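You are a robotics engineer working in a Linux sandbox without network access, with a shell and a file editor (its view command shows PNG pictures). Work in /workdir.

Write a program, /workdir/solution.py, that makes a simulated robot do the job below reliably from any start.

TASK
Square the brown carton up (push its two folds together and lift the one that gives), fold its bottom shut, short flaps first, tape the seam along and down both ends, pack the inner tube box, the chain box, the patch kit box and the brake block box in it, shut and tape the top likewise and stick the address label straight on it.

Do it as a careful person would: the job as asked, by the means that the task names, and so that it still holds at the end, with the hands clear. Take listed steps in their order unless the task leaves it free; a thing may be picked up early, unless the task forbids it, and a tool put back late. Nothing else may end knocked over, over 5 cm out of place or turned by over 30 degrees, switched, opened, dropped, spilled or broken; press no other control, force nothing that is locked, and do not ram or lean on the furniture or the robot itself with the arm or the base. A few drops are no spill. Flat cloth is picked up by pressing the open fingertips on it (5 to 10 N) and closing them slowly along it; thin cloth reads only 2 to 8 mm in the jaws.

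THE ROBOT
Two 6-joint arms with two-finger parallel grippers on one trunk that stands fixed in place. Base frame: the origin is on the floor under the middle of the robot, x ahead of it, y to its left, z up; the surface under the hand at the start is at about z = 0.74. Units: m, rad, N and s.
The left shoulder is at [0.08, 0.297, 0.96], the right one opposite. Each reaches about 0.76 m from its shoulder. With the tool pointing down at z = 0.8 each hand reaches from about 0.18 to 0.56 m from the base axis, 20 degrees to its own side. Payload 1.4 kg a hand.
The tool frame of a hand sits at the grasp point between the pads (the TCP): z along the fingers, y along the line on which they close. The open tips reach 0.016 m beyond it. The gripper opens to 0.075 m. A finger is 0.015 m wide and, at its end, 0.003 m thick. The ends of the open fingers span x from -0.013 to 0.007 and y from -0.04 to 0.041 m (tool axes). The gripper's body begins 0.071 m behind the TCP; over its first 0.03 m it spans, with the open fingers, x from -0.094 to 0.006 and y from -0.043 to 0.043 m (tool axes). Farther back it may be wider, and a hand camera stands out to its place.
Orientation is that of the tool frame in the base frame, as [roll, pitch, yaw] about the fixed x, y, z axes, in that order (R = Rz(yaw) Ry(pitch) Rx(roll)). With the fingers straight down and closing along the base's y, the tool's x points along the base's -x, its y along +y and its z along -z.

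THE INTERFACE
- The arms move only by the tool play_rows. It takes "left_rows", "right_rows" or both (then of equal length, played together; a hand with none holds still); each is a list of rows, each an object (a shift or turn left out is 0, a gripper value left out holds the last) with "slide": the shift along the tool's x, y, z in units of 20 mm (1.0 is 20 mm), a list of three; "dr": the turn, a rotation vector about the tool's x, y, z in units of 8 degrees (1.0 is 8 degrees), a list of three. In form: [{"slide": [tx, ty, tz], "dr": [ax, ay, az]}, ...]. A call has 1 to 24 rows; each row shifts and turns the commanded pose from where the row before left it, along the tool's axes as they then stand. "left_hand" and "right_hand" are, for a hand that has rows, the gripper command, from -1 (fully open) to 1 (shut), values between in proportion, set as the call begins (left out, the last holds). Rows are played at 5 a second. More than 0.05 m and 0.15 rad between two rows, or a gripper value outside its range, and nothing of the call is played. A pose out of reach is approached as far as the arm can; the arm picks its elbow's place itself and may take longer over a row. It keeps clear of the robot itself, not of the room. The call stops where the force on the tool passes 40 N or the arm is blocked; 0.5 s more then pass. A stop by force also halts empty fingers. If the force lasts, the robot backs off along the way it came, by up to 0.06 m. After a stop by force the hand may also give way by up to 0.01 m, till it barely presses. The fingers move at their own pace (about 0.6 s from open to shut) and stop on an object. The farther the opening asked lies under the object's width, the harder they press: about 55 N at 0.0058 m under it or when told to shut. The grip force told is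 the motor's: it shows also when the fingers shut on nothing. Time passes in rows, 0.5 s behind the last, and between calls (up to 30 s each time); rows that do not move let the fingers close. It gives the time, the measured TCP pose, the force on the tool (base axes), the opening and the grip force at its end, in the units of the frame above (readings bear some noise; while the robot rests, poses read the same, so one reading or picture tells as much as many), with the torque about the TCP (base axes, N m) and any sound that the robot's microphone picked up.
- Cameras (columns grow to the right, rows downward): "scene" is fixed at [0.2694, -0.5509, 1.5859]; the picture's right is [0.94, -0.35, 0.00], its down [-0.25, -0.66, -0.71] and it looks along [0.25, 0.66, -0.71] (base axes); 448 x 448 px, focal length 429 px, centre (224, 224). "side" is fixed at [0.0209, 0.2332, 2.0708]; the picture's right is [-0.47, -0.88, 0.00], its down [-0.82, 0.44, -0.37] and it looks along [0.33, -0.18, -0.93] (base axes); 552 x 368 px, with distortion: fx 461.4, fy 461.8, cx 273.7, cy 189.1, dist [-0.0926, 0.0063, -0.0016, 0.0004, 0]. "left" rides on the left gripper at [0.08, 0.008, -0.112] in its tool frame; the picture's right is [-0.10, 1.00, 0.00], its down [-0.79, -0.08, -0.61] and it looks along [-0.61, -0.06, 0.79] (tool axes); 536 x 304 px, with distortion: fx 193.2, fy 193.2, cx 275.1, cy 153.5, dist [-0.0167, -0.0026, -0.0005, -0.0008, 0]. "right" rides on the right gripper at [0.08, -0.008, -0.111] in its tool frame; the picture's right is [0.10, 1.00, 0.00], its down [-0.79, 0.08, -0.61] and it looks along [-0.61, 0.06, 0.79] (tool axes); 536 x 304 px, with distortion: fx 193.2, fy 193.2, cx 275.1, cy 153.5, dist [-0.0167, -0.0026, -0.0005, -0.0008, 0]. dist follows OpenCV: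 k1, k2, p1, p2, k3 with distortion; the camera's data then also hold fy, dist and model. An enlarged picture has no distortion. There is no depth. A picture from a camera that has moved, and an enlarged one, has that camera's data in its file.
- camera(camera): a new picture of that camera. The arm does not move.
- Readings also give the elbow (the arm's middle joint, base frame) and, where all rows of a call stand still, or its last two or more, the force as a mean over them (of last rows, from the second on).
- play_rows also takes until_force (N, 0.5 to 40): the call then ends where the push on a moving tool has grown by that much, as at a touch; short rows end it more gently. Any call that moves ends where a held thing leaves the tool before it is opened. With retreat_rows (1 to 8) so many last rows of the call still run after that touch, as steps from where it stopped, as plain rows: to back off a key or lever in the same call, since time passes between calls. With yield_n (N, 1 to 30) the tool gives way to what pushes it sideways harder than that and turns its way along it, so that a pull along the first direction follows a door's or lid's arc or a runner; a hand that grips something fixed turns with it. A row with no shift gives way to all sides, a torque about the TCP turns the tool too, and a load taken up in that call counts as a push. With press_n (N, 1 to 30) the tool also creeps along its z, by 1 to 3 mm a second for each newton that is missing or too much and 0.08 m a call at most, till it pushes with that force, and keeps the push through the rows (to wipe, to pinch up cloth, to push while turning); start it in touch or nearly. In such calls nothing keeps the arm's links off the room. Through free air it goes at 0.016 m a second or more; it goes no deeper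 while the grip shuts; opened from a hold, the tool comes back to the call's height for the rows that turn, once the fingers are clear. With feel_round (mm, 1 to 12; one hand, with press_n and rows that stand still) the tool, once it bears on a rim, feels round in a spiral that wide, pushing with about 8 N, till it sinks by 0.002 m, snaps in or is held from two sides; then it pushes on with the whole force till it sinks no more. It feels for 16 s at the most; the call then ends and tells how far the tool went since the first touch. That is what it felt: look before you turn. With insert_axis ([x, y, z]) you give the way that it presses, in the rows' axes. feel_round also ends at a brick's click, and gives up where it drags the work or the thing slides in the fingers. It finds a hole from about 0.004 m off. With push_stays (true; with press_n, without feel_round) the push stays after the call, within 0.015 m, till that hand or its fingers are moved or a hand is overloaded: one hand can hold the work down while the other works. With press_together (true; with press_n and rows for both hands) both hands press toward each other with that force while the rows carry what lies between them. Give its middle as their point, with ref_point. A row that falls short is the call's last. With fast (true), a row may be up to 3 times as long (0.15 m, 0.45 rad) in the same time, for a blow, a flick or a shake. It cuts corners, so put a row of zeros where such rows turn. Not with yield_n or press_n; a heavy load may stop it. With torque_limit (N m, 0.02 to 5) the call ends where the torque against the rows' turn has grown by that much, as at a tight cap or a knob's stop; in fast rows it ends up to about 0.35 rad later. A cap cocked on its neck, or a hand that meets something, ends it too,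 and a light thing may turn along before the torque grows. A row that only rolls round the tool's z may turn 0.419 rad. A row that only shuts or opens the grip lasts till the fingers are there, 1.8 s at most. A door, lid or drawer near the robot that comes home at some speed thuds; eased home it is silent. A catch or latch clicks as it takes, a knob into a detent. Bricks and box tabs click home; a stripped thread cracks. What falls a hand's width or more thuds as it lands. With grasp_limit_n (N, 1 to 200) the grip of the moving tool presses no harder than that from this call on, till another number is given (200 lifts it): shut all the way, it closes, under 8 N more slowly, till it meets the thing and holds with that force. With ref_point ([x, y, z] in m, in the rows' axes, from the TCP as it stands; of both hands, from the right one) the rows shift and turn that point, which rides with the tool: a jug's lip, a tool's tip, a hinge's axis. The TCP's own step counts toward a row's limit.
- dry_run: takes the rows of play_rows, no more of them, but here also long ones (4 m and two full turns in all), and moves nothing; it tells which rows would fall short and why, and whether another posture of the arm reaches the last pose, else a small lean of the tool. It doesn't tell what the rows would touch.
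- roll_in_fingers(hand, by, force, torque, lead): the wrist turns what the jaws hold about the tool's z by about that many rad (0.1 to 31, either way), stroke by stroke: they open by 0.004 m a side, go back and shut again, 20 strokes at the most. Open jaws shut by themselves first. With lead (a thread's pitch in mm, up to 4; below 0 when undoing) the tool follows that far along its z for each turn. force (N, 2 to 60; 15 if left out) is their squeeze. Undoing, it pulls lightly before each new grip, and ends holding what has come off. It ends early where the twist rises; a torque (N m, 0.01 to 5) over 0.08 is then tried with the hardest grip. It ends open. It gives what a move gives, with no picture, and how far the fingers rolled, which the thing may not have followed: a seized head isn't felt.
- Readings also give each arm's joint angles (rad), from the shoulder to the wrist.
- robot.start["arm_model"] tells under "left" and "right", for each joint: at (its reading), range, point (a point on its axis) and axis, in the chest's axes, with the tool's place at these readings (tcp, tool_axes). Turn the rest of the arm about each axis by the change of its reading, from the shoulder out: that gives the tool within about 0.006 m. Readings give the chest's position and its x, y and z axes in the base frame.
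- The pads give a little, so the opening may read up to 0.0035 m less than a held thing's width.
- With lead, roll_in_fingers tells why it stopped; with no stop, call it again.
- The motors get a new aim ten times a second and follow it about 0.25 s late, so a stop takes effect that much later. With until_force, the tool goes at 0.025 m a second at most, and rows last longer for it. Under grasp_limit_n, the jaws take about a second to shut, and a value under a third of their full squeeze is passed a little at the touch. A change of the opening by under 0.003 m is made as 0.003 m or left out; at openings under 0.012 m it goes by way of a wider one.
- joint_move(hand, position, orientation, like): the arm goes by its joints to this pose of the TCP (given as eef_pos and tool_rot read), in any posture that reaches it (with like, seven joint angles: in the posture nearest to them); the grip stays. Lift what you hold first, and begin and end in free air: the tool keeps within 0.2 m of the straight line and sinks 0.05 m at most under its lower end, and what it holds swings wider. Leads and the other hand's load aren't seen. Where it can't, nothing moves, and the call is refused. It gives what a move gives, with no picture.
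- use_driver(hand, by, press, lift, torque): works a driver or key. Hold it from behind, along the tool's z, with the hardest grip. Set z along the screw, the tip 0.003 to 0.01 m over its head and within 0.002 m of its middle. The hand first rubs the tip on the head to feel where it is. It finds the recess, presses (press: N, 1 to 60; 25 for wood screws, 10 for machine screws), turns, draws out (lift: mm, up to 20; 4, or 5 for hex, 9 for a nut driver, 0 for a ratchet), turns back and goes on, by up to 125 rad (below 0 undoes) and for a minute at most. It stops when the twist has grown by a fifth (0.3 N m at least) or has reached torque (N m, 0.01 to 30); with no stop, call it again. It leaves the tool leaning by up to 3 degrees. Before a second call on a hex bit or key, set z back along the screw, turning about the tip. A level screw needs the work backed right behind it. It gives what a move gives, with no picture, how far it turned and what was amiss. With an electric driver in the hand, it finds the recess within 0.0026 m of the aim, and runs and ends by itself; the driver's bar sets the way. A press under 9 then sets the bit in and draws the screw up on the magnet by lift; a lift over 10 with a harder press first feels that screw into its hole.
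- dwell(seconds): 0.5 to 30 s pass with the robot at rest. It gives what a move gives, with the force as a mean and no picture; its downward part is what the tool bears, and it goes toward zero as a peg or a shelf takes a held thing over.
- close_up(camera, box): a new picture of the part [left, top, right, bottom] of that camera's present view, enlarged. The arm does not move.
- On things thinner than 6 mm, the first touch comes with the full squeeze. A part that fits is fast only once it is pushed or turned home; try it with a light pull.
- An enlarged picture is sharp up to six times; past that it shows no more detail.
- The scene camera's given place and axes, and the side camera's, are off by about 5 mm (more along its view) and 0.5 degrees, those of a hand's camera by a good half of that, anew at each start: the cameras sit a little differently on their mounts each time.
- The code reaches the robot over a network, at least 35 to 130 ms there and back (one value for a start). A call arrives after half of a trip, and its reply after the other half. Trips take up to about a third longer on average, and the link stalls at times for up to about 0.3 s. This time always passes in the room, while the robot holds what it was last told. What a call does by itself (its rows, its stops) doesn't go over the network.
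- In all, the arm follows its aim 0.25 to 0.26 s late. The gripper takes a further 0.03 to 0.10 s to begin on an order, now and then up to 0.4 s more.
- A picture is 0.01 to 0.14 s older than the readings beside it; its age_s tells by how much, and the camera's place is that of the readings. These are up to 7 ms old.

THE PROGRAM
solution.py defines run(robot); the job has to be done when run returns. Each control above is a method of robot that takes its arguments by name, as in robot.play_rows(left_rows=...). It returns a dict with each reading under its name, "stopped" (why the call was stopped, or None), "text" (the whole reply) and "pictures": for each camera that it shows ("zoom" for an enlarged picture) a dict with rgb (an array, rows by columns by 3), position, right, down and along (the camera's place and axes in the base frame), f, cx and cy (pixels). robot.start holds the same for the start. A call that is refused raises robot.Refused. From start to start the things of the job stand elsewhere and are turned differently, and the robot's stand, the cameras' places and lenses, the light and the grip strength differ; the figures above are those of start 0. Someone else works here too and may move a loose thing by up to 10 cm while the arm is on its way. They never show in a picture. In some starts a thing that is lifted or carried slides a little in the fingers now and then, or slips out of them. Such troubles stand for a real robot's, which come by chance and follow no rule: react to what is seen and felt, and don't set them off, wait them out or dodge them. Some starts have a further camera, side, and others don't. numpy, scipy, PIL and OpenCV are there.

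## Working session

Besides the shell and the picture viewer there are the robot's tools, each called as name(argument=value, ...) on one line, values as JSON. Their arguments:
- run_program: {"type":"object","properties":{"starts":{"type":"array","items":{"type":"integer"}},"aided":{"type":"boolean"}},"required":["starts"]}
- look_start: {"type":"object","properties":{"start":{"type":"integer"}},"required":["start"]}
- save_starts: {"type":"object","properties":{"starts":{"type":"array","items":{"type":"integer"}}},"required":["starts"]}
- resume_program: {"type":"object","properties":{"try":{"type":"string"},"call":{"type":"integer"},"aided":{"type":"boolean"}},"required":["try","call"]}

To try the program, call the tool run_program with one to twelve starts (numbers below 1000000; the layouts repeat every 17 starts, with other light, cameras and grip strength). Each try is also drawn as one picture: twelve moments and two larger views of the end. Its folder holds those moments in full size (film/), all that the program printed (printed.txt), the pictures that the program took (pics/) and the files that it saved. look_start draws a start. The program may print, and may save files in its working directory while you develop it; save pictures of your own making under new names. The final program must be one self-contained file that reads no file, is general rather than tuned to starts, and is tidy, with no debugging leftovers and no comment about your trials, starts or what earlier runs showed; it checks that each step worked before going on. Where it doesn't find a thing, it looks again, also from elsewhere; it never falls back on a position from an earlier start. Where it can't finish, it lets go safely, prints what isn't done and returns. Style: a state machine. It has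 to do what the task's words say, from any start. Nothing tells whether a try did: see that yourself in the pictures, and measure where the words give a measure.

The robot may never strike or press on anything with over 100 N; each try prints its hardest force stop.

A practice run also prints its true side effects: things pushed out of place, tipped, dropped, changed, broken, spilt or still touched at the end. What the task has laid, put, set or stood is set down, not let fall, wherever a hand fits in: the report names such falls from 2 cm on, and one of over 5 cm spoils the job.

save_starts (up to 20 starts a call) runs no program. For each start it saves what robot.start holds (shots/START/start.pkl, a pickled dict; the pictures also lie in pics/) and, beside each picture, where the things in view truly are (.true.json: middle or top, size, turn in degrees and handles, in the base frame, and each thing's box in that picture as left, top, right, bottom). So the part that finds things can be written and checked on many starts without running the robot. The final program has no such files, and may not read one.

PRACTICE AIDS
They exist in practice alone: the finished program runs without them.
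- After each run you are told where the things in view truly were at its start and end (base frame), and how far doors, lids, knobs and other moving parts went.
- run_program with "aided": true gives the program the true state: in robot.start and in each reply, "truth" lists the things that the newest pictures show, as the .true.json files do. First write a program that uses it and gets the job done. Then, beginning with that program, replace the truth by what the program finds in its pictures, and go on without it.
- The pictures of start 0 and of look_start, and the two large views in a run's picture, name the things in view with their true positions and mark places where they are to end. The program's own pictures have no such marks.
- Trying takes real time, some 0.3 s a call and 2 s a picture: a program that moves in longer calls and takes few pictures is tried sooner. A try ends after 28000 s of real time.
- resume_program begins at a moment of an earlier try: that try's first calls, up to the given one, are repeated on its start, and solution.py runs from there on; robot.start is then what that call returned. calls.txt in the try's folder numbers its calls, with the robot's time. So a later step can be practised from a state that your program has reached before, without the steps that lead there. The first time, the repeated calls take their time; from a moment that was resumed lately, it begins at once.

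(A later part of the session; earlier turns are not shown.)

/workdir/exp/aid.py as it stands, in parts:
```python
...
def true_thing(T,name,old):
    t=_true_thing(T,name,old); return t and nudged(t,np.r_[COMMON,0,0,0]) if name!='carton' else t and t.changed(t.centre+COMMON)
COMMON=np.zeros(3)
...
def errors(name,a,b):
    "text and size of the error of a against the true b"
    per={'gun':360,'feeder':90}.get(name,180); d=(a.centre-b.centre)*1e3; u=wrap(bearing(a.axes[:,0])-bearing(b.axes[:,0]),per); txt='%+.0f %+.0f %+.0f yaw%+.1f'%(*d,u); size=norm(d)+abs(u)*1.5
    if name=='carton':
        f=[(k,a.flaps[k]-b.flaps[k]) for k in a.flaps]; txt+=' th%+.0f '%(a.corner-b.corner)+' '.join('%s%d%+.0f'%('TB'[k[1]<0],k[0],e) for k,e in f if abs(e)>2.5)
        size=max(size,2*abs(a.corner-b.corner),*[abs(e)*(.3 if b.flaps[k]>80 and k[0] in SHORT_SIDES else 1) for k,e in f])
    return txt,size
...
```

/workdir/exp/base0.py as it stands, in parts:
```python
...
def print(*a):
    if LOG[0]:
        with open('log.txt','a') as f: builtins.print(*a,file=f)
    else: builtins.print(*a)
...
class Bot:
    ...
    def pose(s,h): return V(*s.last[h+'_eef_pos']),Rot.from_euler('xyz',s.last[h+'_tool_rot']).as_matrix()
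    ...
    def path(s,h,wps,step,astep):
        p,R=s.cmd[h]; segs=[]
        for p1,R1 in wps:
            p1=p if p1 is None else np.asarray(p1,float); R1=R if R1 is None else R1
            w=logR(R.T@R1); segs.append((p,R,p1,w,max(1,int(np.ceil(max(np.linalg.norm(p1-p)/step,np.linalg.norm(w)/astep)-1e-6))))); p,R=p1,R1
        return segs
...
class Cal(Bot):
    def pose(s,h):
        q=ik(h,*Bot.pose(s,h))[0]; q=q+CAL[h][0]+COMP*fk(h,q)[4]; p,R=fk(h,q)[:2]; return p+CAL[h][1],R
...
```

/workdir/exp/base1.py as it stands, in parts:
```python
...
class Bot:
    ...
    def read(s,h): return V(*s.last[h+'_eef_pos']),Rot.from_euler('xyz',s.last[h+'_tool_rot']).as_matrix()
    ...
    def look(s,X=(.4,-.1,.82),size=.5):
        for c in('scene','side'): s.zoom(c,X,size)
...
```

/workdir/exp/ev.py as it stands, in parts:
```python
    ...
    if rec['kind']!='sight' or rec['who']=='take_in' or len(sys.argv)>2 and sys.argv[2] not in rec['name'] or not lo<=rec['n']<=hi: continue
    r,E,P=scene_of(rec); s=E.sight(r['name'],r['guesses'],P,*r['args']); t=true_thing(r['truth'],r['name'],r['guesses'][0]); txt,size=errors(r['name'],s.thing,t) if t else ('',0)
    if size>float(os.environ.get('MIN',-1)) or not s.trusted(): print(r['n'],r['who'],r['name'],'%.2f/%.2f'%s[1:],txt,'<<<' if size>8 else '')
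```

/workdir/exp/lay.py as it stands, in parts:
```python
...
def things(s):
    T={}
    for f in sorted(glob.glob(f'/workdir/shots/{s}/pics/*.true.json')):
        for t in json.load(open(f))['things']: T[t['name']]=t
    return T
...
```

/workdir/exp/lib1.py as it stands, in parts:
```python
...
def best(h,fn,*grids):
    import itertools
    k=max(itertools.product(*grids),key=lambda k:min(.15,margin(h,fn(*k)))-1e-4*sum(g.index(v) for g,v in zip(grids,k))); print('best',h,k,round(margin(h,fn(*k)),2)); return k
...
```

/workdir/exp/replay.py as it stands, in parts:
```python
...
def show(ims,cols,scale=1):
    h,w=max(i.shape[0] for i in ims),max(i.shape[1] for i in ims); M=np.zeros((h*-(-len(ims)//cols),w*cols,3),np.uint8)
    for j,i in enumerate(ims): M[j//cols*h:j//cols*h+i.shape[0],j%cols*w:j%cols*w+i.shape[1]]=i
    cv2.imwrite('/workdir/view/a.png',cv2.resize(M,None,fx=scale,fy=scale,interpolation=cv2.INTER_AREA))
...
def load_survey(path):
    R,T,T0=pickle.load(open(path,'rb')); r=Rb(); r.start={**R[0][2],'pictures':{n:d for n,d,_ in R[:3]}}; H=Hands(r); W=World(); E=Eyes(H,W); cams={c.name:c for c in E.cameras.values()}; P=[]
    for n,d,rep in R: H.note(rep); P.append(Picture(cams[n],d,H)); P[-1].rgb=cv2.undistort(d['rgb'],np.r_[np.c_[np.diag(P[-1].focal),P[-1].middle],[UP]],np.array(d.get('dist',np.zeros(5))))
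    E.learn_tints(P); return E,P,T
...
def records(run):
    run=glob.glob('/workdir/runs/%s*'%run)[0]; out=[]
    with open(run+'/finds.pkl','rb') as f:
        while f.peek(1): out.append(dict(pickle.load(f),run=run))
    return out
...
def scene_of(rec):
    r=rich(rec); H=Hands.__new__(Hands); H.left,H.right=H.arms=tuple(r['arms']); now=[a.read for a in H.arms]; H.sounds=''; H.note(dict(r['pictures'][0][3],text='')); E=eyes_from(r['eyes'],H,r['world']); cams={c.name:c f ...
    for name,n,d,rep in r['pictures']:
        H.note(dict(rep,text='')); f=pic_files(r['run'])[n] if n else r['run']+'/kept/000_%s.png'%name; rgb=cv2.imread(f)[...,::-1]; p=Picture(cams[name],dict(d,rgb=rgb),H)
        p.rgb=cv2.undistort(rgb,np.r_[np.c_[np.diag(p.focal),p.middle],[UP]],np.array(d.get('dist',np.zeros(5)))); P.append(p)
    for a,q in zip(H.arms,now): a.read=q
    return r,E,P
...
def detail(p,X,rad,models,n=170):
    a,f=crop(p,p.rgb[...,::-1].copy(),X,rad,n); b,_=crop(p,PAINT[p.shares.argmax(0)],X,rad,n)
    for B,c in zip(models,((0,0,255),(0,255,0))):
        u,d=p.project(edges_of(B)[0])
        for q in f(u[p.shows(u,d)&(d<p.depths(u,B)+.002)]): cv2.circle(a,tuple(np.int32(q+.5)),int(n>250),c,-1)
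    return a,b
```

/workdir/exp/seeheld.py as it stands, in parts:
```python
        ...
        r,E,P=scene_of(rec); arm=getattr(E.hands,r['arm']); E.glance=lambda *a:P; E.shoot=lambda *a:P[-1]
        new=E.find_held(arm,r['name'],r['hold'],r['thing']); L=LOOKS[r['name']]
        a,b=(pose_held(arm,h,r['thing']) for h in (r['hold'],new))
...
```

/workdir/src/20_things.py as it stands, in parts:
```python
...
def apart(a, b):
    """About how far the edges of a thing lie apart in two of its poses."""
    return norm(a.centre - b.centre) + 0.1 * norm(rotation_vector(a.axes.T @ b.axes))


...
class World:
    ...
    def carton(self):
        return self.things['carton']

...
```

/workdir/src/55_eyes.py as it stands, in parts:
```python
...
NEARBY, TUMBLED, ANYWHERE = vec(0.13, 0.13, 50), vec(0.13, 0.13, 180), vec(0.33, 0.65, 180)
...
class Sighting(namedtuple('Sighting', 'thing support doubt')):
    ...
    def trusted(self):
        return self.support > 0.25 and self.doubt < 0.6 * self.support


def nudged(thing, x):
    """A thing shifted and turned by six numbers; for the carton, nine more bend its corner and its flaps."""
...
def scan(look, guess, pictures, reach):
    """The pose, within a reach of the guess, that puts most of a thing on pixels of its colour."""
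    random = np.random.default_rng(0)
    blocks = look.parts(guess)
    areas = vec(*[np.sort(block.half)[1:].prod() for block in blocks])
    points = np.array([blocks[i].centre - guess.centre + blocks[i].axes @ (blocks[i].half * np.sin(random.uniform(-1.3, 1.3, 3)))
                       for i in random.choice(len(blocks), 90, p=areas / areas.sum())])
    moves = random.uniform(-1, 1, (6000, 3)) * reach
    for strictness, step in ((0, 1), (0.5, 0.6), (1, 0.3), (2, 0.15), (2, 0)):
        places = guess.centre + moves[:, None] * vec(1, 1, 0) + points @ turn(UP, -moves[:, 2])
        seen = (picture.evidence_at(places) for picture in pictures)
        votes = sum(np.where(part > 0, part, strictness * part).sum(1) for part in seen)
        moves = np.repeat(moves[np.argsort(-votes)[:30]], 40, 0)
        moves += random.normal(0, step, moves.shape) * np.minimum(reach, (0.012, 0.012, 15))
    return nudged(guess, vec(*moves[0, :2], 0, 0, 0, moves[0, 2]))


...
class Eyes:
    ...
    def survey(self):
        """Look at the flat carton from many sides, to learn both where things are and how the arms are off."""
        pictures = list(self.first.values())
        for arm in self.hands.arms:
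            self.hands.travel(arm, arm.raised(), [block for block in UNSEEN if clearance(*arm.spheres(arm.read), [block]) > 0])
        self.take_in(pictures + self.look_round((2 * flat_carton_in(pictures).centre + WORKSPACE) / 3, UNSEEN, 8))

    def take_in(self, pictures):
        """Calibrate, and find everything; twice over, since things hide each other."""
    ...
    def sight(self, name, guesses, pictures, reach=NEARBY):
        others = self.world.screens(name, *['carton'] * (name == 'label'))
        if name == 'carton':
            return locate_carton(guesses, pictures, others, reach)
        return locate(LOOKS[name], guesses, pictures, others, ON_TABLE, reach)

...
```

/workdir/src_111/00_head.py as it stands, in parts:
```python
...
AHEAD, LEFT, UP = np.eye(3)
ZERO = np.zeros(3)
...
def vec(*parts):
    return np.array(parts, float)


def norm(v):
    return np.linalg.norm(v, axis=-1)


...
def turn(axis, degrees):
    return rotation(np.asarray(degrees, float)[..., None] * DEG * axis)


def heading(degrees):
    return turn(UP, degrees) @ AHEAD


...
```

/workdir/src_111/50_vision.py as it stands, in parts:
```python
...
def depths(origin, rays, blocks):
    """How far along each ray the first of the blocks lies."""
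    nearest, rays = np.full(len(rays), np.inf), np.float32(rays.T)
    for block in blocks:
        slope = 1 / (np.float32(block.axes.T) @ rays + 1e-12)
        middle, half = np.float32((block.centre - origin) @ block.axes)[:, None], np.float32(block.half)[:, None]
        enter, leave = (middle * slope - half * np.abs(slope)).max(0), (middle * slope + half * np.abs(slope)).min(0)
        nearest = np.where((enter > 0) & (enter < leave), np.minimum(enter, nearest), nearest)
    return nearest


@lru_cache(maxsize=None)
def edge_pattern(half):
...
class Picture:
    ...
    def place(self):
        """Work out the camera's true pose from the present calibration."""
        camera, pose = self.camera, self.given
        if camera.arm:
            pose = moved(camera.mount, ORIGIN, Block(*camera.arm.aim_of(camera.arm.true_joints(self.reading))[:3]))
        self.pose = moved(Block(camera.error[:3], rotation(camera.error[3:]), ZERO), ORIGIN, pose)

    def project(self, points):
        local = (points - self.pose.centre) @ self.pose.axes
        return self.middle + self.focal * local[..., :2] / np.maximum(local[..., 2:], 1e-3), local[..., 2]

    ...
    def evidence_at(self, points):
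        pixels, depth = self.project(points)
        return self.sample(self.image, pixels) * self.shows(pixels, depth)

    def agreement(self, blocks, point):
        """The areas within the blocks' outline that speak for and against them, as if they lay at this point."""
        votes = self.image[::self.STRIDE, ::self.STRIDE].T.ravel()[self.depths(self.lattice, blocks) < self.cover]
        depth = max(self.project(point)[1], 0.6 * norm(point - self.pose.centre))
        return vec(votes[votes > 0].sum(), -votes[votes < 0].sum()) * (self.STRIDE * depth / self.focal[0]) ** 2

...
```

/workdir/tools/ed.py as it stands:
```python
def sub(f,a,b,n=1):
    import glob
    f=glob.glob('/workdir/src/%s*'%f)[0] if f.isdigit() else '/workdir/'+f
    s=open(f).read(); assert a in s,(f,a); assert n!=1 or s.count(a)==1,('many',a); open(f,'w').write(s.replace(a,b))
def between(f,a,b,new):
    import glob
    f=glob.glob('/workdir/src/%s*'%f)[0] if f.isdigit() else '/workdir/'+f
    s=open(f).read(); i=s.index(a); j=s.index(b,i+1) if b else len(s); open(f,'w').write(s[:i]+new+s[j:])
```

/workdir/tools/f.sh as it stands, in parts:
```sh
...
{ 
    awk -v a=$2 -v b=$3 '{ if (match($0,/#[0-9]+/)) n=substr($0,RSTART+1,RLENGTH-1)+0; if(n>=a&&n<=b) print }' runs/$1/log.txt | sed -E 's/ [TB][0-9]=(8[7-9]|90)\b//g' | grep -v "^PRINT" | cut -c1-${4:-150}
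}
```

```bash
cd /workdir; cat > exp/reloc.py <<'EOF'
"relocalisation of the carton from disturbed guesses: reloc.py part/parts every"
exec(open('/workdir/exp/replay.py').read())
part,parts=map(int,sys.argv[1].split('/')); every=int(sys.argv[2]); k=0; out=[]
if len(sys.argv)>3: exec(open(sys.argv[3]).read())
for run in sorted(os.path.basename(d[:-5]) for d in glob.glob('/workdir/runs/*/kept')):
    for rec in records(run):
        if rec['kind']!='sight' or rec['name']!='carton' or rec['who']=='take_in': continue
        k+=1
        if k%every or (k//every)%parts!=part: continue
        try: r,E,P=scene_of(rec)
        except Exception: continue
        t=true_thing(r['truth'],'carton',r['guesses'][0]); g=r['guesses'][0]
        if not t or errors('carton',g,t)[1]>25: continue
        rg=np.random.default_rng(k); d=rg.uniform(.03,.1)*heading(rg.uniform(0,360)); a=rg.uniform(-35,35)
        t0=time.process_time(); s=E.sight('carton',[nudged(g,np.r_[d,0,0,a])],P); txt,size=errors('carton',s.thing,t); bad=apart(s.thing,t)>.025
        out.append((bad,s.trusted(),time.process_time()-t0))
        if bad: print(run[:3],run[-3:],r['n'],r['who'][:10],''.join(p.camera.name[0] for p in P),'%.0fmm %.0f'%(norm(d)*1e3,a),'%.2f/%.2f'%s[1:],'true %.2f/%.2f'%E.sight('carton',[g],P)[1:],txt[:34],flush=True)
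out=np.array(out); print(len(out),'bad',out[:,0].sum(),'bad&trusted',(out[:,0]*out[:,1]).sum(),'t %.1f'%out[:,2].mean())
EOF
export OMP_NUM_THREADS=1; (python3 exp/reloc.py 0/2 3 > /tmp/r0.txt 2>&1 & python3 exp/reloc.py 1/2 3 > /tmp/r1.txt 2>&1; wait); cat /tmp/r0.txt /tmp/r1.txt | cut -c1-140
```

```text
107 104 140 square_up slr 68mm -9 3.80/0.09 true 5.80/0.05 +80 +11 -0 yaw-0.4 th-1 
107 104 333 carry slr 58mm -15 8.90/0.31 true 9.46/0.22 +15 +3 +7 yaw-7.1 th-3 B0-7 B1+4 T
107 107 180 true_up slr 68mm 26 4.41/0.23 true 5.58/0.14 +14 -0 -1 yaw+9.5 th-8 B1+7 B3-4
107 107 620 pack slr 81mm -6 2.89/0.36 true 4.28/0.16 -7 +42 +0 yaw+41.3 th+0 T0+9 T1-6 
107 107 681 fold_long_ slr 94mm -10 3.59/0.58 true 4.37/0.06 +19 -1 +0 yaw-15.3 th+1 T0+3 T1+3 
110 108 184 fold_short slr 76mm -18 7.63/0.04 true 8.86/0.04 +58 +26 -1 yaw-25.4 th-1 B0-12 T1+
110 109 149 square_up slr 74mm 16 7.58/0.89 true 7.01/0.06 +17 +44 -3 yaw+7.8 th+28 T1+3 T2+5
110 109 504 pack slr 34mm -25 3.99/0.46 true 3.95/0.19 -10 +47 +0 yaw+2.9 th+1 T0-4 T1+4 
111 111 398 hold_seam slr 61mm 10 4.33/0.26 true 3.85/0.10 +5 +1 -1 yaw-17.4 th-0 T0-11
111 111 815 fold_short slr 49mm -18 6.64/0.24 true 6.44/0.09 +28 +1 +0 yaw-2.1 th+1 T1+5 T3+15
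111 111 864 fold_long_ slr 72mm -20 1.23/0.16 true 2.38/0.07 +9 +79 +0 yaw-17.1 th-1 T0-7 T3+3
111 112 665 pack sr 63mm -26 2.12/0.69 true 2.81/0.24 -34 +90 +0 yaw+11.3 th+1 T0-3 T1+1
111 113 839 pack slr 31mm 34 3.23/0.37 true 3.60/0.15 +14 +9 +0 yaw-9.5 th+0 T0-6 T1-9 T
111 113 909 fold_long_ slr 92mm 7 4.20/1.05 true 3.85/0.13 +46 +9 +0 yaw+26.1 th-0 
111 114 157 squeeze_fo slr 76mm 5 6.13/0.48 true 4.99/0.13 +27 +8 +2 yaw-3.5 th+2 
111 115 485 pack slr 56mm -28 3.29/0.39 true 3.06/0.19 +9 +6 +0 yaw+9.6 th+2 T0+5 T1-5 T2
94 bad 16.0 bad&trusted 16.0 t 0.6
107 104 867 fold_short slr 70mm 18 2.69/0.29 true 4.80/0.10 +39 -14 +0 yaw-12.2 th-1 
107 104 915 fold_long_ slr 96mm -17 2.47/0.38 true 2.99/0.07 +14 -13 +0 yaw-15.0 th-1 T3+6
107 107 88 slide_flat slr 64mm 6 4.91/0.63 true 6.27/0.03 -6 +68 -1 yaw+0.9 th-0 
107 107 517 pack slr 49mm 27 3.35/0.34 true 4.55/0.15 -38 +6 +0 yaw+28.6 th-0 T0+5 T1-3 
110 108 164 carry slr 63mm -20 7.33/0.14 true 7.44/0.09 +18 +10 -1 yaw-54.6 th-8 B1-6 B2+4
110 109 176 true_up slr 33mm 32 3.11/0.26 true 3.50/0.06 -18 +44 -1 yaw+36.3 th+24 T0-3 B0-
110 109 617 pack slr 46mm 34 3.11/0.56 true 3.80/0.20 -12 +89 +0 yaw+3.3 th+3 T1+6 T3-6
110 109 876 press_labe slr 75mm 6 2.39/0.56 true 2.18/0.13 -2 +51 +0 yaw+0.2 th-0 
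111 111 316 true_up slr 95mm 0 3.63/0.10 true 3.66/0.04 +49 -4 -1 yaw-24.2 th+25 B0-9 B1+3
111 111 572 carry slr 57mm 22 7.19/0.34 true 8.15/0.10 +20 -14 +0 yaw-16.3 th+0 T0+3 T1-6
111 113 882 fold_short slr 82mm -34 7.63/0.15 true 5.63/0.17 +11 +10 +0 yaw-8.9 th+2 T0+3 T1-3 
111 114 118 squeeze_fo slr 45mm -33 6.09/0.58 true 5.18/0.14 +34 +8 +2 yaw-3.5 th+2 
111 114 181 square_up slr 79mm -27 7.29/0.60 true 7.02/0.07 +4 +19 +2 yaw+15.6 th+16 T1+3
111 114 511 pack slr 50mm 0 2.56/0.16 true 3.79/0.09 -47 +58 +0 yaw+48.9 th+1 T0+5 T1+5
111 114 726 fold_long_ slr 83mm -6 2.67/0.31 true 3.60/0.12 +2 +20 +0 yaw+18.5 th+2 T1+4 T3+6
96 bad 15.0 bad&trusted 15.0 t 0.6
```

```bash
cd /workdir; cat > exp/v1.py <<'EOF'
GAIN=float(os.environ.get('GAIN',1.5))
def depths(origin, rays, blocks):
    """How far along each ray the first of the blocks lies."""
    nearest, rays, origin = np.full(len(rays), np.inf), np.float32(rays.T), np.float32(origin).reshape(-1, 3).T
    for block in blocks:
        axes, centre, half = np.float32(block.axes.T), np.float32(block.centre)[:, None], np.float32(block.half)[:, None]
        slope = 1 / (axes @ rays + 1e-12)
        middle, half = axes @ (centre - origin) * slope, half * np.abs(slope)
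        enter, leave = (middle - half).max(0), (middle + half).min(0)
        nearest = np.where((enter > 0) & (enter < leave), np.minimum(enter, nearest), nearest)
    return nearest
def explained(picture, blocks, centre, moves):
    seen = picture.lattice[(picture.image[::4, ::4].T.ravel() > 0.6) & (picture.cover > picture.project(centre)[1])]
    if len(seen) < 60: return 0
    back = turn(UP, moves[:, 2])
    rays = picture.rays(seen[np.random.default_rng(0).choice(len(seen), 60)]) @ back
    origins = centre + (picture.pose.centre - centre - moves[:, None] * vec(1, 1, 0)) @ back
    return np.isfinite(depths(origins + 0 * rays, rays.reshape(-1, 3), blocks)).reshape(len(moves), -1).sum(1)
def scan(look, guess, pictures, reach):
    random = np.random.default_rng(0)
    blocks = look.parts(guess)
    areas = vec(*[np.sort(block.half)[1:].prod() for block in blocks])
    points = np.array([blocks[i].centre - guess.centre + blocks[i].axes @ (blocks[i].half * np.sin(random.uniform(-1.3, 1.3, 3)))
                       for i in random.choice(len(blocks), 90, p=areas / areas.sum())])
    moves = random.uniform(-1, 1, (6000, 3)) * reach
    for strictness, step in ((0, 1), (0.5, 0.6), (1, 0.3), (2, 0.15), (2, 0)):
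        places = guess.centre + moves[:, None] * vec(1, 1, 0) + points @ turn(UP, -moves[:, 2])
        seen = (picture.evidence_at(places) for picture in pictures)
        votes = sum(np.where(part > 0, part, strictness * part).sum(1) for part in seen)
        if look.creased: votes += GAIN * sum(explained(picture, blocks, guess.centre, moves) for picture in pictures)
        moves = np.repeat(moves[np.argsort(-votes)[:30]], 40, 0)
        moves += random.normal(0, step, moves.shape) * np.minimum(reach, (0.012, 0.012, 15))
    return nudged(guess, vec(*moves[0, :2], 0, 0, 0, moves[0, 2]))
EOF
cat > tools/reloc.sh <<'EOF'
cd /workdir; export OMP_NUM_THREADS=1; (python3 exp/reloc.py 0/2 "$@" > /tmp/r0.txt 2>&1 & python3 exp/reloc.py 1/2 "$@" > /tmp/r1.txt 2>&1; wait); cat /tmp/r0.txt /tmp/r1.txt | cut -c1-120 | tail -${TAIL:-30}
EOF
chmod +x tools/reloc.sh; GAIN=3 tools/reloc.sh 3 exp/v1.py
```

```text
107 107 228 pinch slr 76mm -34 2.61/0.63 true 3.41/0.09 -29 +28 -1 yaw-29.7 th-1 T0+3 T1-3
111 111 864 fold_long_ slr 72mm -20 2.26/0.58 true 2.38/0.07 +30 +2 +0 yaw-89.9 th-1 T0-6 T3-6
94 bad 2.0 bad&trusted 2.0 t 1.0
96 bad 0.0 bad&trusted 0.0 t 0.9
```

```bash
cd /workdir; python3 - <<'EOF'
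s=open('exp/reloc.py').read()
s=s.replace("rec['name']!='carton' or","(rec['name']=='carton')==bool(os.environ.get('SMALL')) or").replace("'carton',r[","r['name'],r[").replace("errors('carton'","errors(r['name']").replace("E.sight('carton'","E.sight(r['name']").replace("bad=apart(s.thing,t)>.025","bad=(apart(s.thing,t)>.025 if r['name']=='carton' else size>22)").replace("r['who'][:10],","r['who'][:10],r['name'][:5],")
open('exp/reloc.py','w').write(s)
EOF
sed 's/if look.creased: votes/votes/' exp/v1.py > exp/v2.py; SMALL=1 tools/reloc.sh 1; echo; SMALL=1 GAIN=3 tools/reloc.sh 1 exp/v2.py
```

```text
107 104 486 put_down gun sr 58mm -15 0.45/1.49 true 0.50/0.01 -36 -70 +0 yaw-27.5
107 104 645 put_down chain sl 64mm -30 0.09/0.33 true 0.09/0.15 +24 -6 +0 yaw+88.8
107 104 737 pack chain sr 30mm -18 0.73/0.03 true 0.81/0.07 +2 +32 +0 yaw+0.1
107 107 719 take_gun gun slr 81mm -5 0.39/0.57 true 1.11/0.50 +38 +66 +0 yaw+1.6
110 108 660 take_stock patch lslrsrs 98mm 7 0.28/0.02 true 0.23/0.05 +30 +2 +0 yaw+85.5
111 112 429 take_box inner sl 61mm 17 0.99/0.13 true 0.95/0.04 -3 +43 +0 yaw+2.1
111 112 748 take_gun gun slr 44mm 29 0.51/2.84 true 1.10/0.35 -34 +19 +0 yaw+32.7
111 113 288 take_stock patch lslrsrs 74mm 7 1.00/0.21 true 1.05/0.13 -15 +4 +0 yaw+15.6
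111 113 948 take_gun gun slr 66mm 12 0.67/0.56 true 0.93/0.42 -49 +102 +0 yaw+25.6
167 bad 9.0 bad&trusted 4.0 t 0.3
107 104 938 take_gun gun slr 97mm -26 0.53/2.21 true 0.83/0.27 -43 +33 +0 yaw+18.8
107 106 548 pack chain sr 56mm 12 0.51/0.07 true 0.77/0.13 +3 +35 +0 yaw+1.0
107 107 477 put_down chain sl 75mm -28 0.52/0.32 true 0.58/0.09 -6 +52 +0 yaw+1.2
107 107 519 pack chain sr 75mm 0 0.49/0.11 true 0.45/0.09 +1 +35 +0 yaw+0.1
110 109 267 take_gun gun slr 85mm -4 1.36/0.09 true 0.68/0.01 -21 -10 +0 yaw+0.2
110 109 506 pack chain sr 64mm -3 0.90/0.10 true 0.75/0.11 -3 +29 +0 yaw+1.2
111 113 399 take_gun gun slr 90mm -35 0.49/1.54 true 0.40/0.01 -70 -58 +0 yaw-29.7
111 113 864 pack brake sr 46mm 34 0.92/0.08 true 1.32/0.11 -14 -48 +0 yaw-4.2
111 114 750 take_gun gun slr 50mm 17 0.56/0.72 true 0.78/0.36 +11 -10 +0 yaw-23.1
166 bad 9.0 bad&trusted 5.0 t 0.3

107 104 645 put_down chain sl 64mm -30 0.09/0.33 true 0.09/0.15 +24 -6 +0 yaw+88.8
107 104 737 pack chain sr 30mm -18 0.73/0.03 true 0.82/0.04 +2 +32 +0 yaw+0.1
110 108 660 take_stock patch lslrsrs 98mm 7 0.28/0.07 true 0.23/0.05 +18 +8 +0 yaw+87.3
111 113 288 take_stock patch lslrsrs 74mm 7 1.00/0.21 true 1.05/0.13 -15 +4 +0 yaw+15.6
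167 bad 4.0 bad&trusted 3.0 t 0.4
107 107 443 pack inner sl 52mm -22 0.09/0.04 true 0.33/0.03 +16 +53 +0 yaw-18.9
107 107 477 put_down chain sl 75mm -28 0.55/0.32 true 0.58/0.09 -5 +42 +0 yaw+0.1
107 107 519 pack chain sr 75mm 0 0.49/0.11 true 0.45/0.10 +1 +35 +0 yaw+0.1
110 109 506 pack chain sr 64mm -3 0.90/0.10 true 0.75/0.09 -3 +29 +0 yaw+1.2
111 114 445 pack inner sl 47mm -22 0.01/0.22 true 0.17/0.02 -7 +49 +0 yaw-21.6
166 bad 5.0 bad&trusted 3.0 t 0.4
```

```bash
cd /workdir/tools; python3 - <<'EOF'
from ed import *
between('50','def depths(origin, rays, blocks):','@lru_cache','''def depths(origins, rays, blocks):
    """How far along each ray the first of the blocks lies."""
    shape, nearest = rays.shape[:-1], np.full(rays.size // 3, np.inf)
    origins, rays = (np.float32(part).reshape(-1, 3).T for part in (origins, rays))
    for block in blocks:
        centre, axes, half = np.float32(block.centre)[:, None], np.float32(block.axes.T), np.float32(block.half)[:, None]
        slope = 1 / (axes @ rays + 1e-12)
        middle, spread = axes @ (centre - origins) * slope, half * np.abs(slope)
        enter, leave = (middle - spread).max(0), (middle + spread).min(0)
        nearest = np.where((enter > 0) & (enter < leave), np.minimum(enter, nearest), nearest)
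    return nearest.reshape(shape)


''')
sub('50','''    def agreement(self, blocks, point):
        """The areas within the blocks' outline that speak for and against them, as if they lay at this point."""
        votes = self.image[::self.STRIDE, ::self.STRIDE].T.ravel()[self.depths(self.lattice, blocks) < self.cover]
''','''    def votes(self):
        return self.image[::self.STRIDE, ::self.STRIDE].T.ravel()

    def explained(self, blocks, centre, moves, count=60):
        """For each shift and turn of the blocks, the share of the pixels of their colour that they cover."""
        pixels = self.lattice[(self.votes() > 0.6) & (self.cover > self.project(centre)[1])]
        if len(pixels) < count:
            return 0
        back = turn(UP, moves[:, 2])
        rays = self.rays(np.random.default_rng(0).choice(pixels, count)) @ back
        origins = centre + (self.pose.centre - centre - moves[:, None] * vec(1, 1, 0)) @ back
        return np.isfinite(depths(origins + 0 * rays, rays, blocks)).mean(1)

    def agreement(self, blocks, point):
        """The areas within the blocks' outline that speak for and against them, as if they lay at this point."""
        votes = self.votes()[self.depths(self.lattice, blocks) < self.cover]
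''')
sub('55','''that puts most of a thing on pixels of its colour."""''','''at which a thing and the pixels of its colour overlap best."""''')
sub('55','''        votes = sum(np.where(part > 0, part, strictness * part).sum(1) for part in seen)
''','''        votes = sum(np.where(part > 0, part, strictness * part).mean(1) for part in seen)
        votes += sum(2 * picture.explained(blocks, guess.centre, moves) for picture in pictures)
''')
EOF
cd ..; grep -l "load_survey\|take_in" exp/*.py; ls runs/*/survey*.pkl 2>/dev/null | wc -l; cat exp/sv.py 2>/dev/null | head -30
```

```text
exp/aid.py
exp/ev.py
exp/reloc.py
exp/replay.py
12
```

```bash
cd /workdir; ls runs/*/survey*.pkl | tr '\n' ' '; cat exp/aid.py | head -60; grep -l "survey" exp/*.py tools/* | tr '\n' ' '
```

```text
runs/087_start0/survey.pkl runs/087_start1/survey.pkl runs/087_start10/survey.pkl runs/087_start13/survey.pkl runs/087_start16/survey.pkl runs/087_start2/survey.pkl runs/087_start3/survey.pkl runs/087_start5/survey.pkl runs/087_start7/survey.pkl runs/087_start9/survey.pkl runs/088_start13/survey.pkl runs/089_start13/survey.pkl # ---- dev: mock eyes, and logging of the real ones against the truth
import json,os,sys
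HYBRID=False; RECS=[]
TRUE_NAME={'gun':'red tape gun','label':'address label','feeder':'label feeder','sign':'carton leaflet'}
def mock_eyes():
    def survey(s):
        H,W=s.hands,s.world; n=int(os.environ.get('LAY',14)); L=json.load(open('/workdir/exp/layouts.json'))[str(n%17)]; rg=s.rg=np.random.default_rng(n); T=W.things
        for a in H.arms:
            a.offset=rg.normal(0,1,6)*vec(.8,.5,.6,3,1.6,3)*DEG; q=a.joints(vec(.4,.2*a.side,.85),DOWN); a.shift=ZERO; a.shift=a.chain(q).position-a.chain(q+a.offset).position; H.restart(a)
        x,y,u=L['carton']; c=Carton(ZERO,turn(UP,u+90)@np.array([[0,0,1.],[1,0,0],[0,1,0]]),2).resting(); s.surveyed=T['carton']=c.changed(c.centre+vec(x,y,TABLE)-flat_frame(c).centre)
        T['gun']=Block(vec(*L['gun'][:2],.769),turn(UP,L['gun'][2]),GUN_HALF)
        for n,b in zip(SLOTS,L['boxes']): T[n]=Block(vec(*b[:2],TABLE+SLOTS[n].half[2]),turn(UP,b[2]),SLOTS[n].half)
        T['label']=Block(vec(*L['label'][:2],.815),turn(UP,L['label'][2]+90),LABEL_HALF); T['feeder']=moved(Block(vec(0.026, 0, -0.039),LEVEL,FEEDER_HALF),ORIGIN,T['label'])
        W.table_edge=L['edge']; a,b,m=L['sign']; A=turn(UP,-np.arcsin((a-b)/.42)/DEG)@turn(LEFT,35)
        T['sign']=Block(vec((a+b)/2,m,TABLE)+.16*A[:,2],A,SIGN_HALF); W.walls=[Block(vec(.4,y+.61,1),LEVEL,vec(1,.1,1),.03),Block(vec(.4,y-.79,1),LEVEL,vec(1,.1,1))]
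        for a in H.arms: H.travel(a,a.raised(),W.everything())
    def find(s,name,*e):
        s.world.things[name]=t=e[0] if e else s.world.things[name]; who=sys._getframe(1).f_code.co_name
        if who=='approach' and s.rg.random()<float(os.environ.get('PUSH',0)) and name not in('label','gun') and sys._getframe(2).f_code.co_name not in('pinch','tape'):
            for _ in range(50):
                u=nudged(t,np.r_[heading(s.rg.uniform(0,360))*s.rg.uniform(.04,.1),0,0,s.rg.uniform(-30,30)])
                if s.world.has_room_for(u) if name=='carton' else u.centre[0]>s.world.table_edge+.05 and clearance(corners_of(u),0,s.world.all_but(name))>.01:
                    s.world.things[name]=t=u; log('   pushed',name,u.centre,round(bearing(u.axes[:,0])),sys._getframe(2).f_code.co_name); break
        return t
    Eyes.survey=survey; Eyes.find=find; Eyes.find_held=lambda s,arm,name,hold,thing:hold; Eyes.shoot=Eyes.close_up=lambda *a:None; Eyes.glance=lambda *a:[]
    Eyes.sight=lambda s,name,g,*a:Sighting(g[0],1*(name!='label'),0); Eyes.tape_shows=lambda *a:np.ones(len(TAPE_SPOTS),bool); Hands.listen=lambda s:'rip'
    def width(H,a):
        f=sys._getframe(1)
        while f and f.f_code.co_name not in('take_gun','pinch','take_box','let_go','hold_seam'): f=f.f_back
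        n=f and f.f_code.co_name
        return {'take_gun':.022,'pinch':.0026,'hold_seam':.0026*(a.opening==0 and a.aim.point[2]<1.08)}.get(n) or (2*f.f_locals['half'][1] if n=='take_box' else .04 if len(a.cargo) else a.opening)
    Hands.width=width
def true_thing(T,name,old):
    t=_true_thing(T,name,old); return t and nudged(t,np.r_[COMMON,0,0,0]) if name!='carton' else t and t.changed(t.centre+COMMON)
COMMON=np.zeros(3)
def _true_thing(T,name,old):
    if name=='carton': return true_carton(T,old) if any('brown carton' in k for k in T) else None
    t=T.get(TRUE_NAME.get(name,name))
    return t and old._replace(centre=vec(*t['centre']),axes=turn(UP,t['yaw']+90*(name=='label')))
def errors(name,a,b):
    "text and size of the error of a against the true b"
    per={'gun':360,'feeder':90}.get(name,180); d=(a.centre-b.centre)*1e3; u=wrap(bearing(a.axes[:,0])-bearing(b.axes[:,0]),per); txt='%+.0f %+.0f %+.0f yaw%+.1f'%(*d,u); size=norm(d)+abs(u)*1.5
    if name=='carton':
        f=[(k,a.flaps[k]-b.flaps[k]) for k in a.flaps]; txt+=' th%+.0f '%(a.corner-b.corner)+' '.join('%s%d%+.0f'%('TB'[k[1]<0],k[0],e) for k,e in f if abs(e)>2.5)
        size=max(size,2*abs(a.corner-b.corner),*[abs(e)*(.3 if b.flaps[k]>80 and k[0] in SHORT_SIDES else 1) for k,e in f])
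    return txt,size
def gstr(g): return ''.join('.' if v==0 else '-' if v<TAPE_GAIN else str(min(9,int(v*10))) for v in g)
def watch_eyes():
    pinit,sight,held=Picture.__init__,Eyes.sight,Eyes.find_held
    def _pinit(s,camera,data,hands):
        pinit(s,camera,data,hands); s.raw=(camera.name,hands.robot.n,{k:v for k,v in data.items() if k!='rgb'},{k:v for k,v in hands.reply.items() if k.endswith(('eef_pos','tool_rot','gripper_width'))})
    def record(s,kind,name,pictures,**more):
        RECS.append(plain(dict(kind=kind,name=name,n=s.hands.robot.n,pictures=[p.raw for p in pictures],world=s.world,truth=dict(s.hands.robot.now),eyes=eyes_state(s),arms=[copy(a) for a in s.hands.arms],**more)))
        with open('finds.pkl','ab') as f: pickle.dump(RECS.pop(),f)
    def _sight(s,name,guesses,pictures,*a):
        t=time.process_time(); r=sight(s,name,guesses,pictures,*a); who=[f.name for f in traceback.extract_stack()[:-1] if f.name not in('find','approach','seek')][-1]
        if name=='sign' and s.hands.robot.now: COMMON[:2]=(s.world.carton.centre-true_carton(s.hands.robot.now,s.world.carton).centre)[:2]; log('common',COMMON*1e3,'edge %.3f wall %.3f'%(s.world.table_edge,s.world.walls[1].centre[1]-.1),*[(a.offset/DEG).round(1) for a in s.hands.arms])
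        record(s,'sight',name,pictures,guesses=list(guesses),args=a,who=who); true=true_thing(s.hands.robot.now,name,guesses[0]); txt,size=errors(name,r.thing,true) if true else ('',0)
        if who!='take_in' or name!='sign' and(size>8 or not r.trusted()): log('#%d %s %s'%(s.hands.robot.n,who,name),cstr(true or r.thing) if name=='carton' else '%s %.0f'%(r.thing.centre,bearing(r.thing.axes[:,0])),'| off %.0f'%(1e3*apart(guesses[0],r.thing)),'%s %.2f/%.2f %.0fs'%(''.join(p.camera.name[0] for p in pictures[:4]),*r[1:],time.process_time()-t),txt,'<<<<%.0f'%size if size>8 else '')
        if HYBRID and true and (size>20 or not r.trusted()) and name not in('sign','label','feeder'): return Sighting(true,1,0)
exp/aid.py exp/drive.py exp/e41.py exp/lab.py exp/replay.py 
```

```bash
cd /workdir; cat > exp/sv.py <<'EOF'
"re-run the recorded surveys from scratch: sv.py part/parts [glob]"
exec(open('/workdir/exp/replay.py').read())
part,parts=map(int,sys.argv[1].split('/')); pat=sys.argv[2] if len(sys.argv)>2 else '*'
for d in sorted(glob.glob('/workdir/runs/%s/survey.pkl'%pat)+glob.glob('/workdir/runs/%s/kept'%pat))[part::parts]:
    run=d.split('/')[-2]
    if d.endswith('pkl'): E,P,T=load_survey(d)
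    else:
        R=[r for r in records(run) if r.get('who')=='take_in'] if os.path.exists(d[:-4]+'finds.pkl') else []
        if not R: continue
        r,E,P=scene_of(R[0]); T=r['truth']; E.world.things.clear(); E.world.walls=[]
        for a in E.hands.arms: a.offset,a.shift=np.zeros(6),ZERO
        for c in E.cameras.values(): c.error=np.zeros(6)
        for p in P: p.place()
    again=[]
    def seek(name,guesses,pictures,reach=NEARBY):
        s=E.sight(name,guesses,pictures,reach); E.world.things[name]=s.thing
        if not s.trusted(): again.append('%s %.2f/%.2f'%(name[:5],*s[1:]))
        return s.thing
    E.seek=seek; t0=time.process_time(); E.take_in(P); W=E.world; COMMON[:]=0; c=true_thing(T,'carton',W.carton)
    if c: COMMON[:2]=(W.carton.centre-c.centre)[:2]
    print(run,'%.0fs'%(time.process_time()-t0),(COMMON[:2]*1e3).round(),*['%s %.0f'%(n[:5],errors(n,t,true_thing(T,n,t))[1]) for n,t in W.things.items() if n!='sign' and true_thing(T,n,t)],'AGAIN' if again else '',*again,flush=True)
EOF
export OMP_NUM_THREADS=1; (python3 exp/sv.py 0/2 > /tmp/r0.txt 2>&1 & python3 exp/sv.py 1/2 > /tmp/r1.txt 2>&1; wait); cat /tmp/r0.txt /tmp/r1.txt | cut -c1-160
```

```text
087_start0 8s [-0.  2.] carto 0 feede 4 gun 4 inner 3 chain 4 patch 4 brake 5 label 2 
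087_start10 7s [7. 4.] carto 1 feede 11 inner 5 chain 11 patch 8 brake 13 label 8 
087_start16 7s [-2.  2.] carto 0 gun 1 inner 2 chain 2 patch 3 brake 587 label 5 AGAIN brake 0.00/0.00
087_start3 7s [-5.  5.] carto 1 feede 11 inner 3 chain 2 patch 2 brake 654 label 2 AGAIN brake 0.24/0.03
087_start7 7s [-6.  2.] carto 1 feede 28 inner 1 chain 1 patch 2 brake 807 label 2 AGAIN brake 0.20/0.08
088_start13 28s [-1. -1.] carto 1 feede 8 inner 4 chain 6 patch 8 brake 6 label 4 
107_start104 38s [-5.  2.] carto 0 gun 2 inner 9 chain 5 patch 3 brake 5 label 3 
107_start107 43s [0. 0.] carto 0 inner 6 chain 10 patch 7 brake 10 label 9 
110_start109 42s [0. 0.] carto 0 inner 7 chain 14 patch 6 brake 8 label 7 
111_start111 43s [-7. -3.] carto 0 inner 4 chain 5 patch 1 brake 3 label 3 
111_start113 42s [0. 0.] carto 0 inner 6 chain 10 patch 9 brake 10 label 9 
111_start115 43s [0. 0.] carto 0 inner 5 chain 5 patch 6 brake 9 label 6 
087_start1 7s [3. 5.] carto 1 feede 6 inner 3 chain 8 patch 5 brake 4 label 5 
087_start13 7s [ 1. -8.] carto 0 feede 4 inner 3 chain 4 patch 3 brake 4 label 5 
087_start2 8s [4. 0.] carto 2 feede 12 gun 8 inner 8 chain 6 patch 6 brake 5 label 9 
087_start5 8s [1. 3.] carto 2 feede 11 inner 6 chain 11 patch 5 brake 693 label 9 AGAIN brake 0.13/0.00
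087_start9 7s [-3. -3.] carto 1 feede 80 gun 4 inner 5 chain 7 patch 4 brake 5 label 4 
089_start13 43s [-1. -1.] carto 1 feede 6 gun 2 inner 3 chain 5 patch 6 brake 6 label 4 
107_start106 42s [-0.  1.] carto 0 inner 4 chain 7 patch 9 brake 768 label 9 
110_start108 43s [-7. -2.] carto 0 inner 5 chain 6 patch 2 brake 796 label 3 AGAIN brake 0.16/0.02
110_start110 45s [-2.  2.] carto 1 inner 3 chain 5 patch 6 brake 3 label 6 
111_start112 43s [-0.  1.] carto 2 inner 7 chain 9 patch 6 brake 937 label 8 
111_start114 42s [0. 0.] carto 0 inner 6 chain 12 patch 10 brake 7 label 10 
```

```bash
cd /workdir; for r in 107_start106 110_start108 111_start112; do echo $r; awk '/=== .*lay_gun/{exit} {print}' runs/$r/log.txt | cut -c1-150; done; cat > /tmp/t.py <<'EOF'
exec(open('/workdir/exp/replay.py').read())
ims=[]
for run in ('107_start106','111_start112'):
    rec=[r for r in records(run) if r.get('who')=='take_in' and 'brake' in r['name']][0]; r,E,P=scene_of(rec)
    s=E.sight(r['name'],r['guesses'],P,*r['args']); t=true_thing(r['truth'],r['name'],s.thing); print(run,s.thing.centre,s[1:],t.centre,E.sight(r['name'],[t],P,ZERO)[1:],E.world.things['gun'].centre)
    sc=[p.agreement([s.thing],s.thing.centre)[0] for p in P]
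    for i in np.argsort(sc)[::-1][:3]: ims+=list(detail(P[i],s.thing.centre,.15,[[s.thing]]))
show(ims,6)
EOF
OMP_NUM_THREADS=1 python3 /tmp/t.py
```

```text
107_start106
=== #0 survey t=0 cpu=1 
common [-0.229  0.968  0.   ] edge 0.220 wall 0.485 [ 0.7  0.3 -0.2  3.3 -2.  -3.5] [ 0.8  0.6 -0.5 -0.   0.6  0.1]
#47 take_in patch kit box [0.405 0.273 0.752] -180 | off 637 slrl 5.92/0.38 2s -6 +3 +0 yaw+1.4 <<<<9
#47 take_in patch kit box [0.405 0.273 0.752] -180 | off 0 slrl 7.93/0.48 2s -6 +3 +0 yaw+1.4 <<<<9
#47 take_in label [0.604 0.162 0.815] -177 | off 344 slrl 4.09/0.18 1s -7 +2 +0 yaw+1.0 <<<<9
110_start108
=== #0 survey t=0 cpu=0 
common [-6.429 -2.336  0.   ] edge 0.210 wall 0.475 [-0.5  0.1  0.3  0.6 -1.8  0.5] [ 0.   0.2 -1.   1.4 -1.1 -2.1]
111_start112
=== #0 survey t=0 cpu=1 
common [-0.335  1.024  0.   ] edge 0.165 wall 0.475 [ 1.   0.5 -0.1  3.5 -2.8 -3.2] [ 0.4  0.4  0.4  2.   0.9 -1. ]
#48 take_in chain box [0.23  0.31  0.755] -54 | off 501 slrl 5.09/0.60 2s -6 +4 +0 yaw+1.1 <<<<9
#48 take_in chain box [0.23  0.31  0.755] -54 | off 0 slrl 5.35/0.62 2s -6 +4 +0 yaw+1.1 <<<<9
107_start106 [ 0.448 -0.329  0.755] (np.float64(2.170542544878628), np.float64(0.04719290318663851)) [0.377 0.364 0.755] (np.float64(5.262992417621805), np.float64(1.096648385818314)) [ 0.432 -0.391  0.769]
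111_start112 [ 0.41  -0.455  0.755] (np.float64(0.34080662519224486), np.float64(0.05305510170285246)) [0.432 0.35  0.755] (np.float64(3.0952587938812126), np.float64(0.7979864984607334)) [ 0.378 -0.475  0.769]
```

View /workdir/view/a.png

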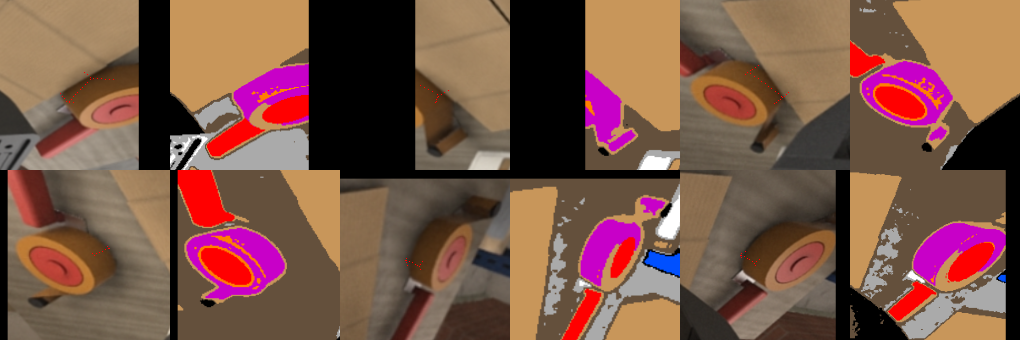

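```bash
cd /workdir/tools; python3 - <<'EOF'
from ed import *
sub('55','''        votes += sum(2 * picture.explained(blocks, guess.centre, moves) for picture in pictures)
''','''        if not look.printed:    # other things share the colours of the boxes
            votes += sum(2 * picture.explained(blocks, guess.centre, moves) for picture in pictures)
''')
EOF
cd ..; export OMP_NUM_THREADS=1; (python3 exp/sv.py 0/2 > /tmp/r0.txt 2>&1 & python3 exp/sv.py 1/2 > /tmp/r1.txt 2>&1; wait); cat /tmp/r0.txt /tmp/r1.txt | grep -E "AGAIN| [0-9]{3} | [2-9][0-9] " | cut -c1-160; sed -n '/square_up/,/stand_up/p' runs/111_start111/log.txt | sed -E 's/ [TB][0-9]=(8[7-9]|90)\b//g' | cut -c1-230 | head -24
```

```text
087_start7 7s [-6.  2.] carto 1 feede 28 inner 1 chain 1 patch 2 brake 5 label 2 
087_start9 7s [-3. -3.] carto 1 feede 80 gun 4 inner 5 chain 7 patch 4 brake 4 label 4 
=== #172 square_up t=284 cpu=47 
#180 square_up carton 0.404 -0.182 0.785 u99 z0.00 th31  | off 1 slr 7.78/0.03 0s +0 +0 -0 yaw-0.1 th+0  
   #183 stopped in row 11 (left hand): the force on the tool passed its limit at 47 N (the readings are from after the stop); the commanded pose is now the measured one []
PRINT square_up: a move was cut short: stopped in row 11 (left hand): the force on the tool passed its limit at 47 N (the readings are from after the stop); the commanded pose is now the measured one
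TROUBLE a move was cut short: stopped in row 11 (left hand): the force on the tool passed its limit at 47 N (the readings are from after the stop); the commanded pose is now the measured one #185 ['square_up:2244', 'move:1293']
l [ 0.348 -0.005  0.752] err [0 0 0] dq [ 0.  0. -0. -0.  0.  0.] F [ 0.  -0.1 -0. ] w 0.0000
r [ 0.38  -0.242  0.924] err [0 0 0] dq [0. 0. 0. 0. 0. 0.] F [0. 0. 0.] w 0.0399
=== #185 take_stock t=302 cpu=48 
#205 take_stock carton 0.398 -0.138 0.785 u95 z0.00 th31  | off 50 lslr 22.25/0.11 1s +1 +0 -1 yaw-0.3 th-0  
#205 take_stock gun [ 0.43  -0.598  0.769] 23 | off 9 lslr 2.47/0.01 0s  
#205 take_stock inner tube box [0.371 0.125 0.761] -0 | off 3 lslr 1.31/0.04 1s +1 +2 +0 yaw-1.1 
#205 take_stock chain box [0.37  0.281 0.755] -96 | off 2 lslr 1.77/0.05 1s +2 +5 +0 yaw-0.4 
#205 take_stock patch kit box [0.507 0.209 0.752] -20 | off 1 lslr 0.93/0.20 1s +0 +1 +0 yaw-0.1 
#205 take_stock brake block box [0.473 0.096 0.755] -177 | off 1 lslr 1.84/0.09 1s +1 +2 +0 yaw-1.1 
=== #205 square_up t=355 cpu=53 
#213 slide_flat carton 0.398 -0.138 0.785 u95 z-0.00 th31  | off 2 slr 6.27/0.02 0s +0 -0 +0 yaw+0.0 th-0  
#218 slide_flat carton 0.401 -0.201 0.748 u95 z0.00 th3  | off 33 slr 6.94/0.05 0s -1 +0 +5 yaw-0.8 th+3  
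=== #218 open_up t=380 cpu=55 
#226 slide_flat carton 0.401 -0.201 0.748 u95 z0.00 th3  | off 6 slr 6.31/0.01 0s +0 +1 -0 yaw-0.4 th-0  
#230 slide_flat carton 0.401 -0.223 0.747 u95 z-0.00 th2  | off 9 slr 6.73/0.03 0s -0 -0 +1 yaw-0.5 th+1  
#237 squeeze_folds carton 0.401 -0.223 0.747 u95 z0.00 th2  | off 1 slr 7.15/0.04 0s -0 +1 +0 yaw-0.6 th+0  
   felt 23.3
#265 squeeze_folds carton 0.398 -0.204 0.767 u92 z-0.00 th17  | off 25 slr 6.76/0.08 1s -2 -5 +10 yaw-1.4 th-4  <<<<13
#271 squeeze_folds carton 0.404 -0.202 0.771 u94 z0.00 th20  | off 10 slr 6.95/0.03 0s +0 -1 +1 yaw-0.3 th+1  
```

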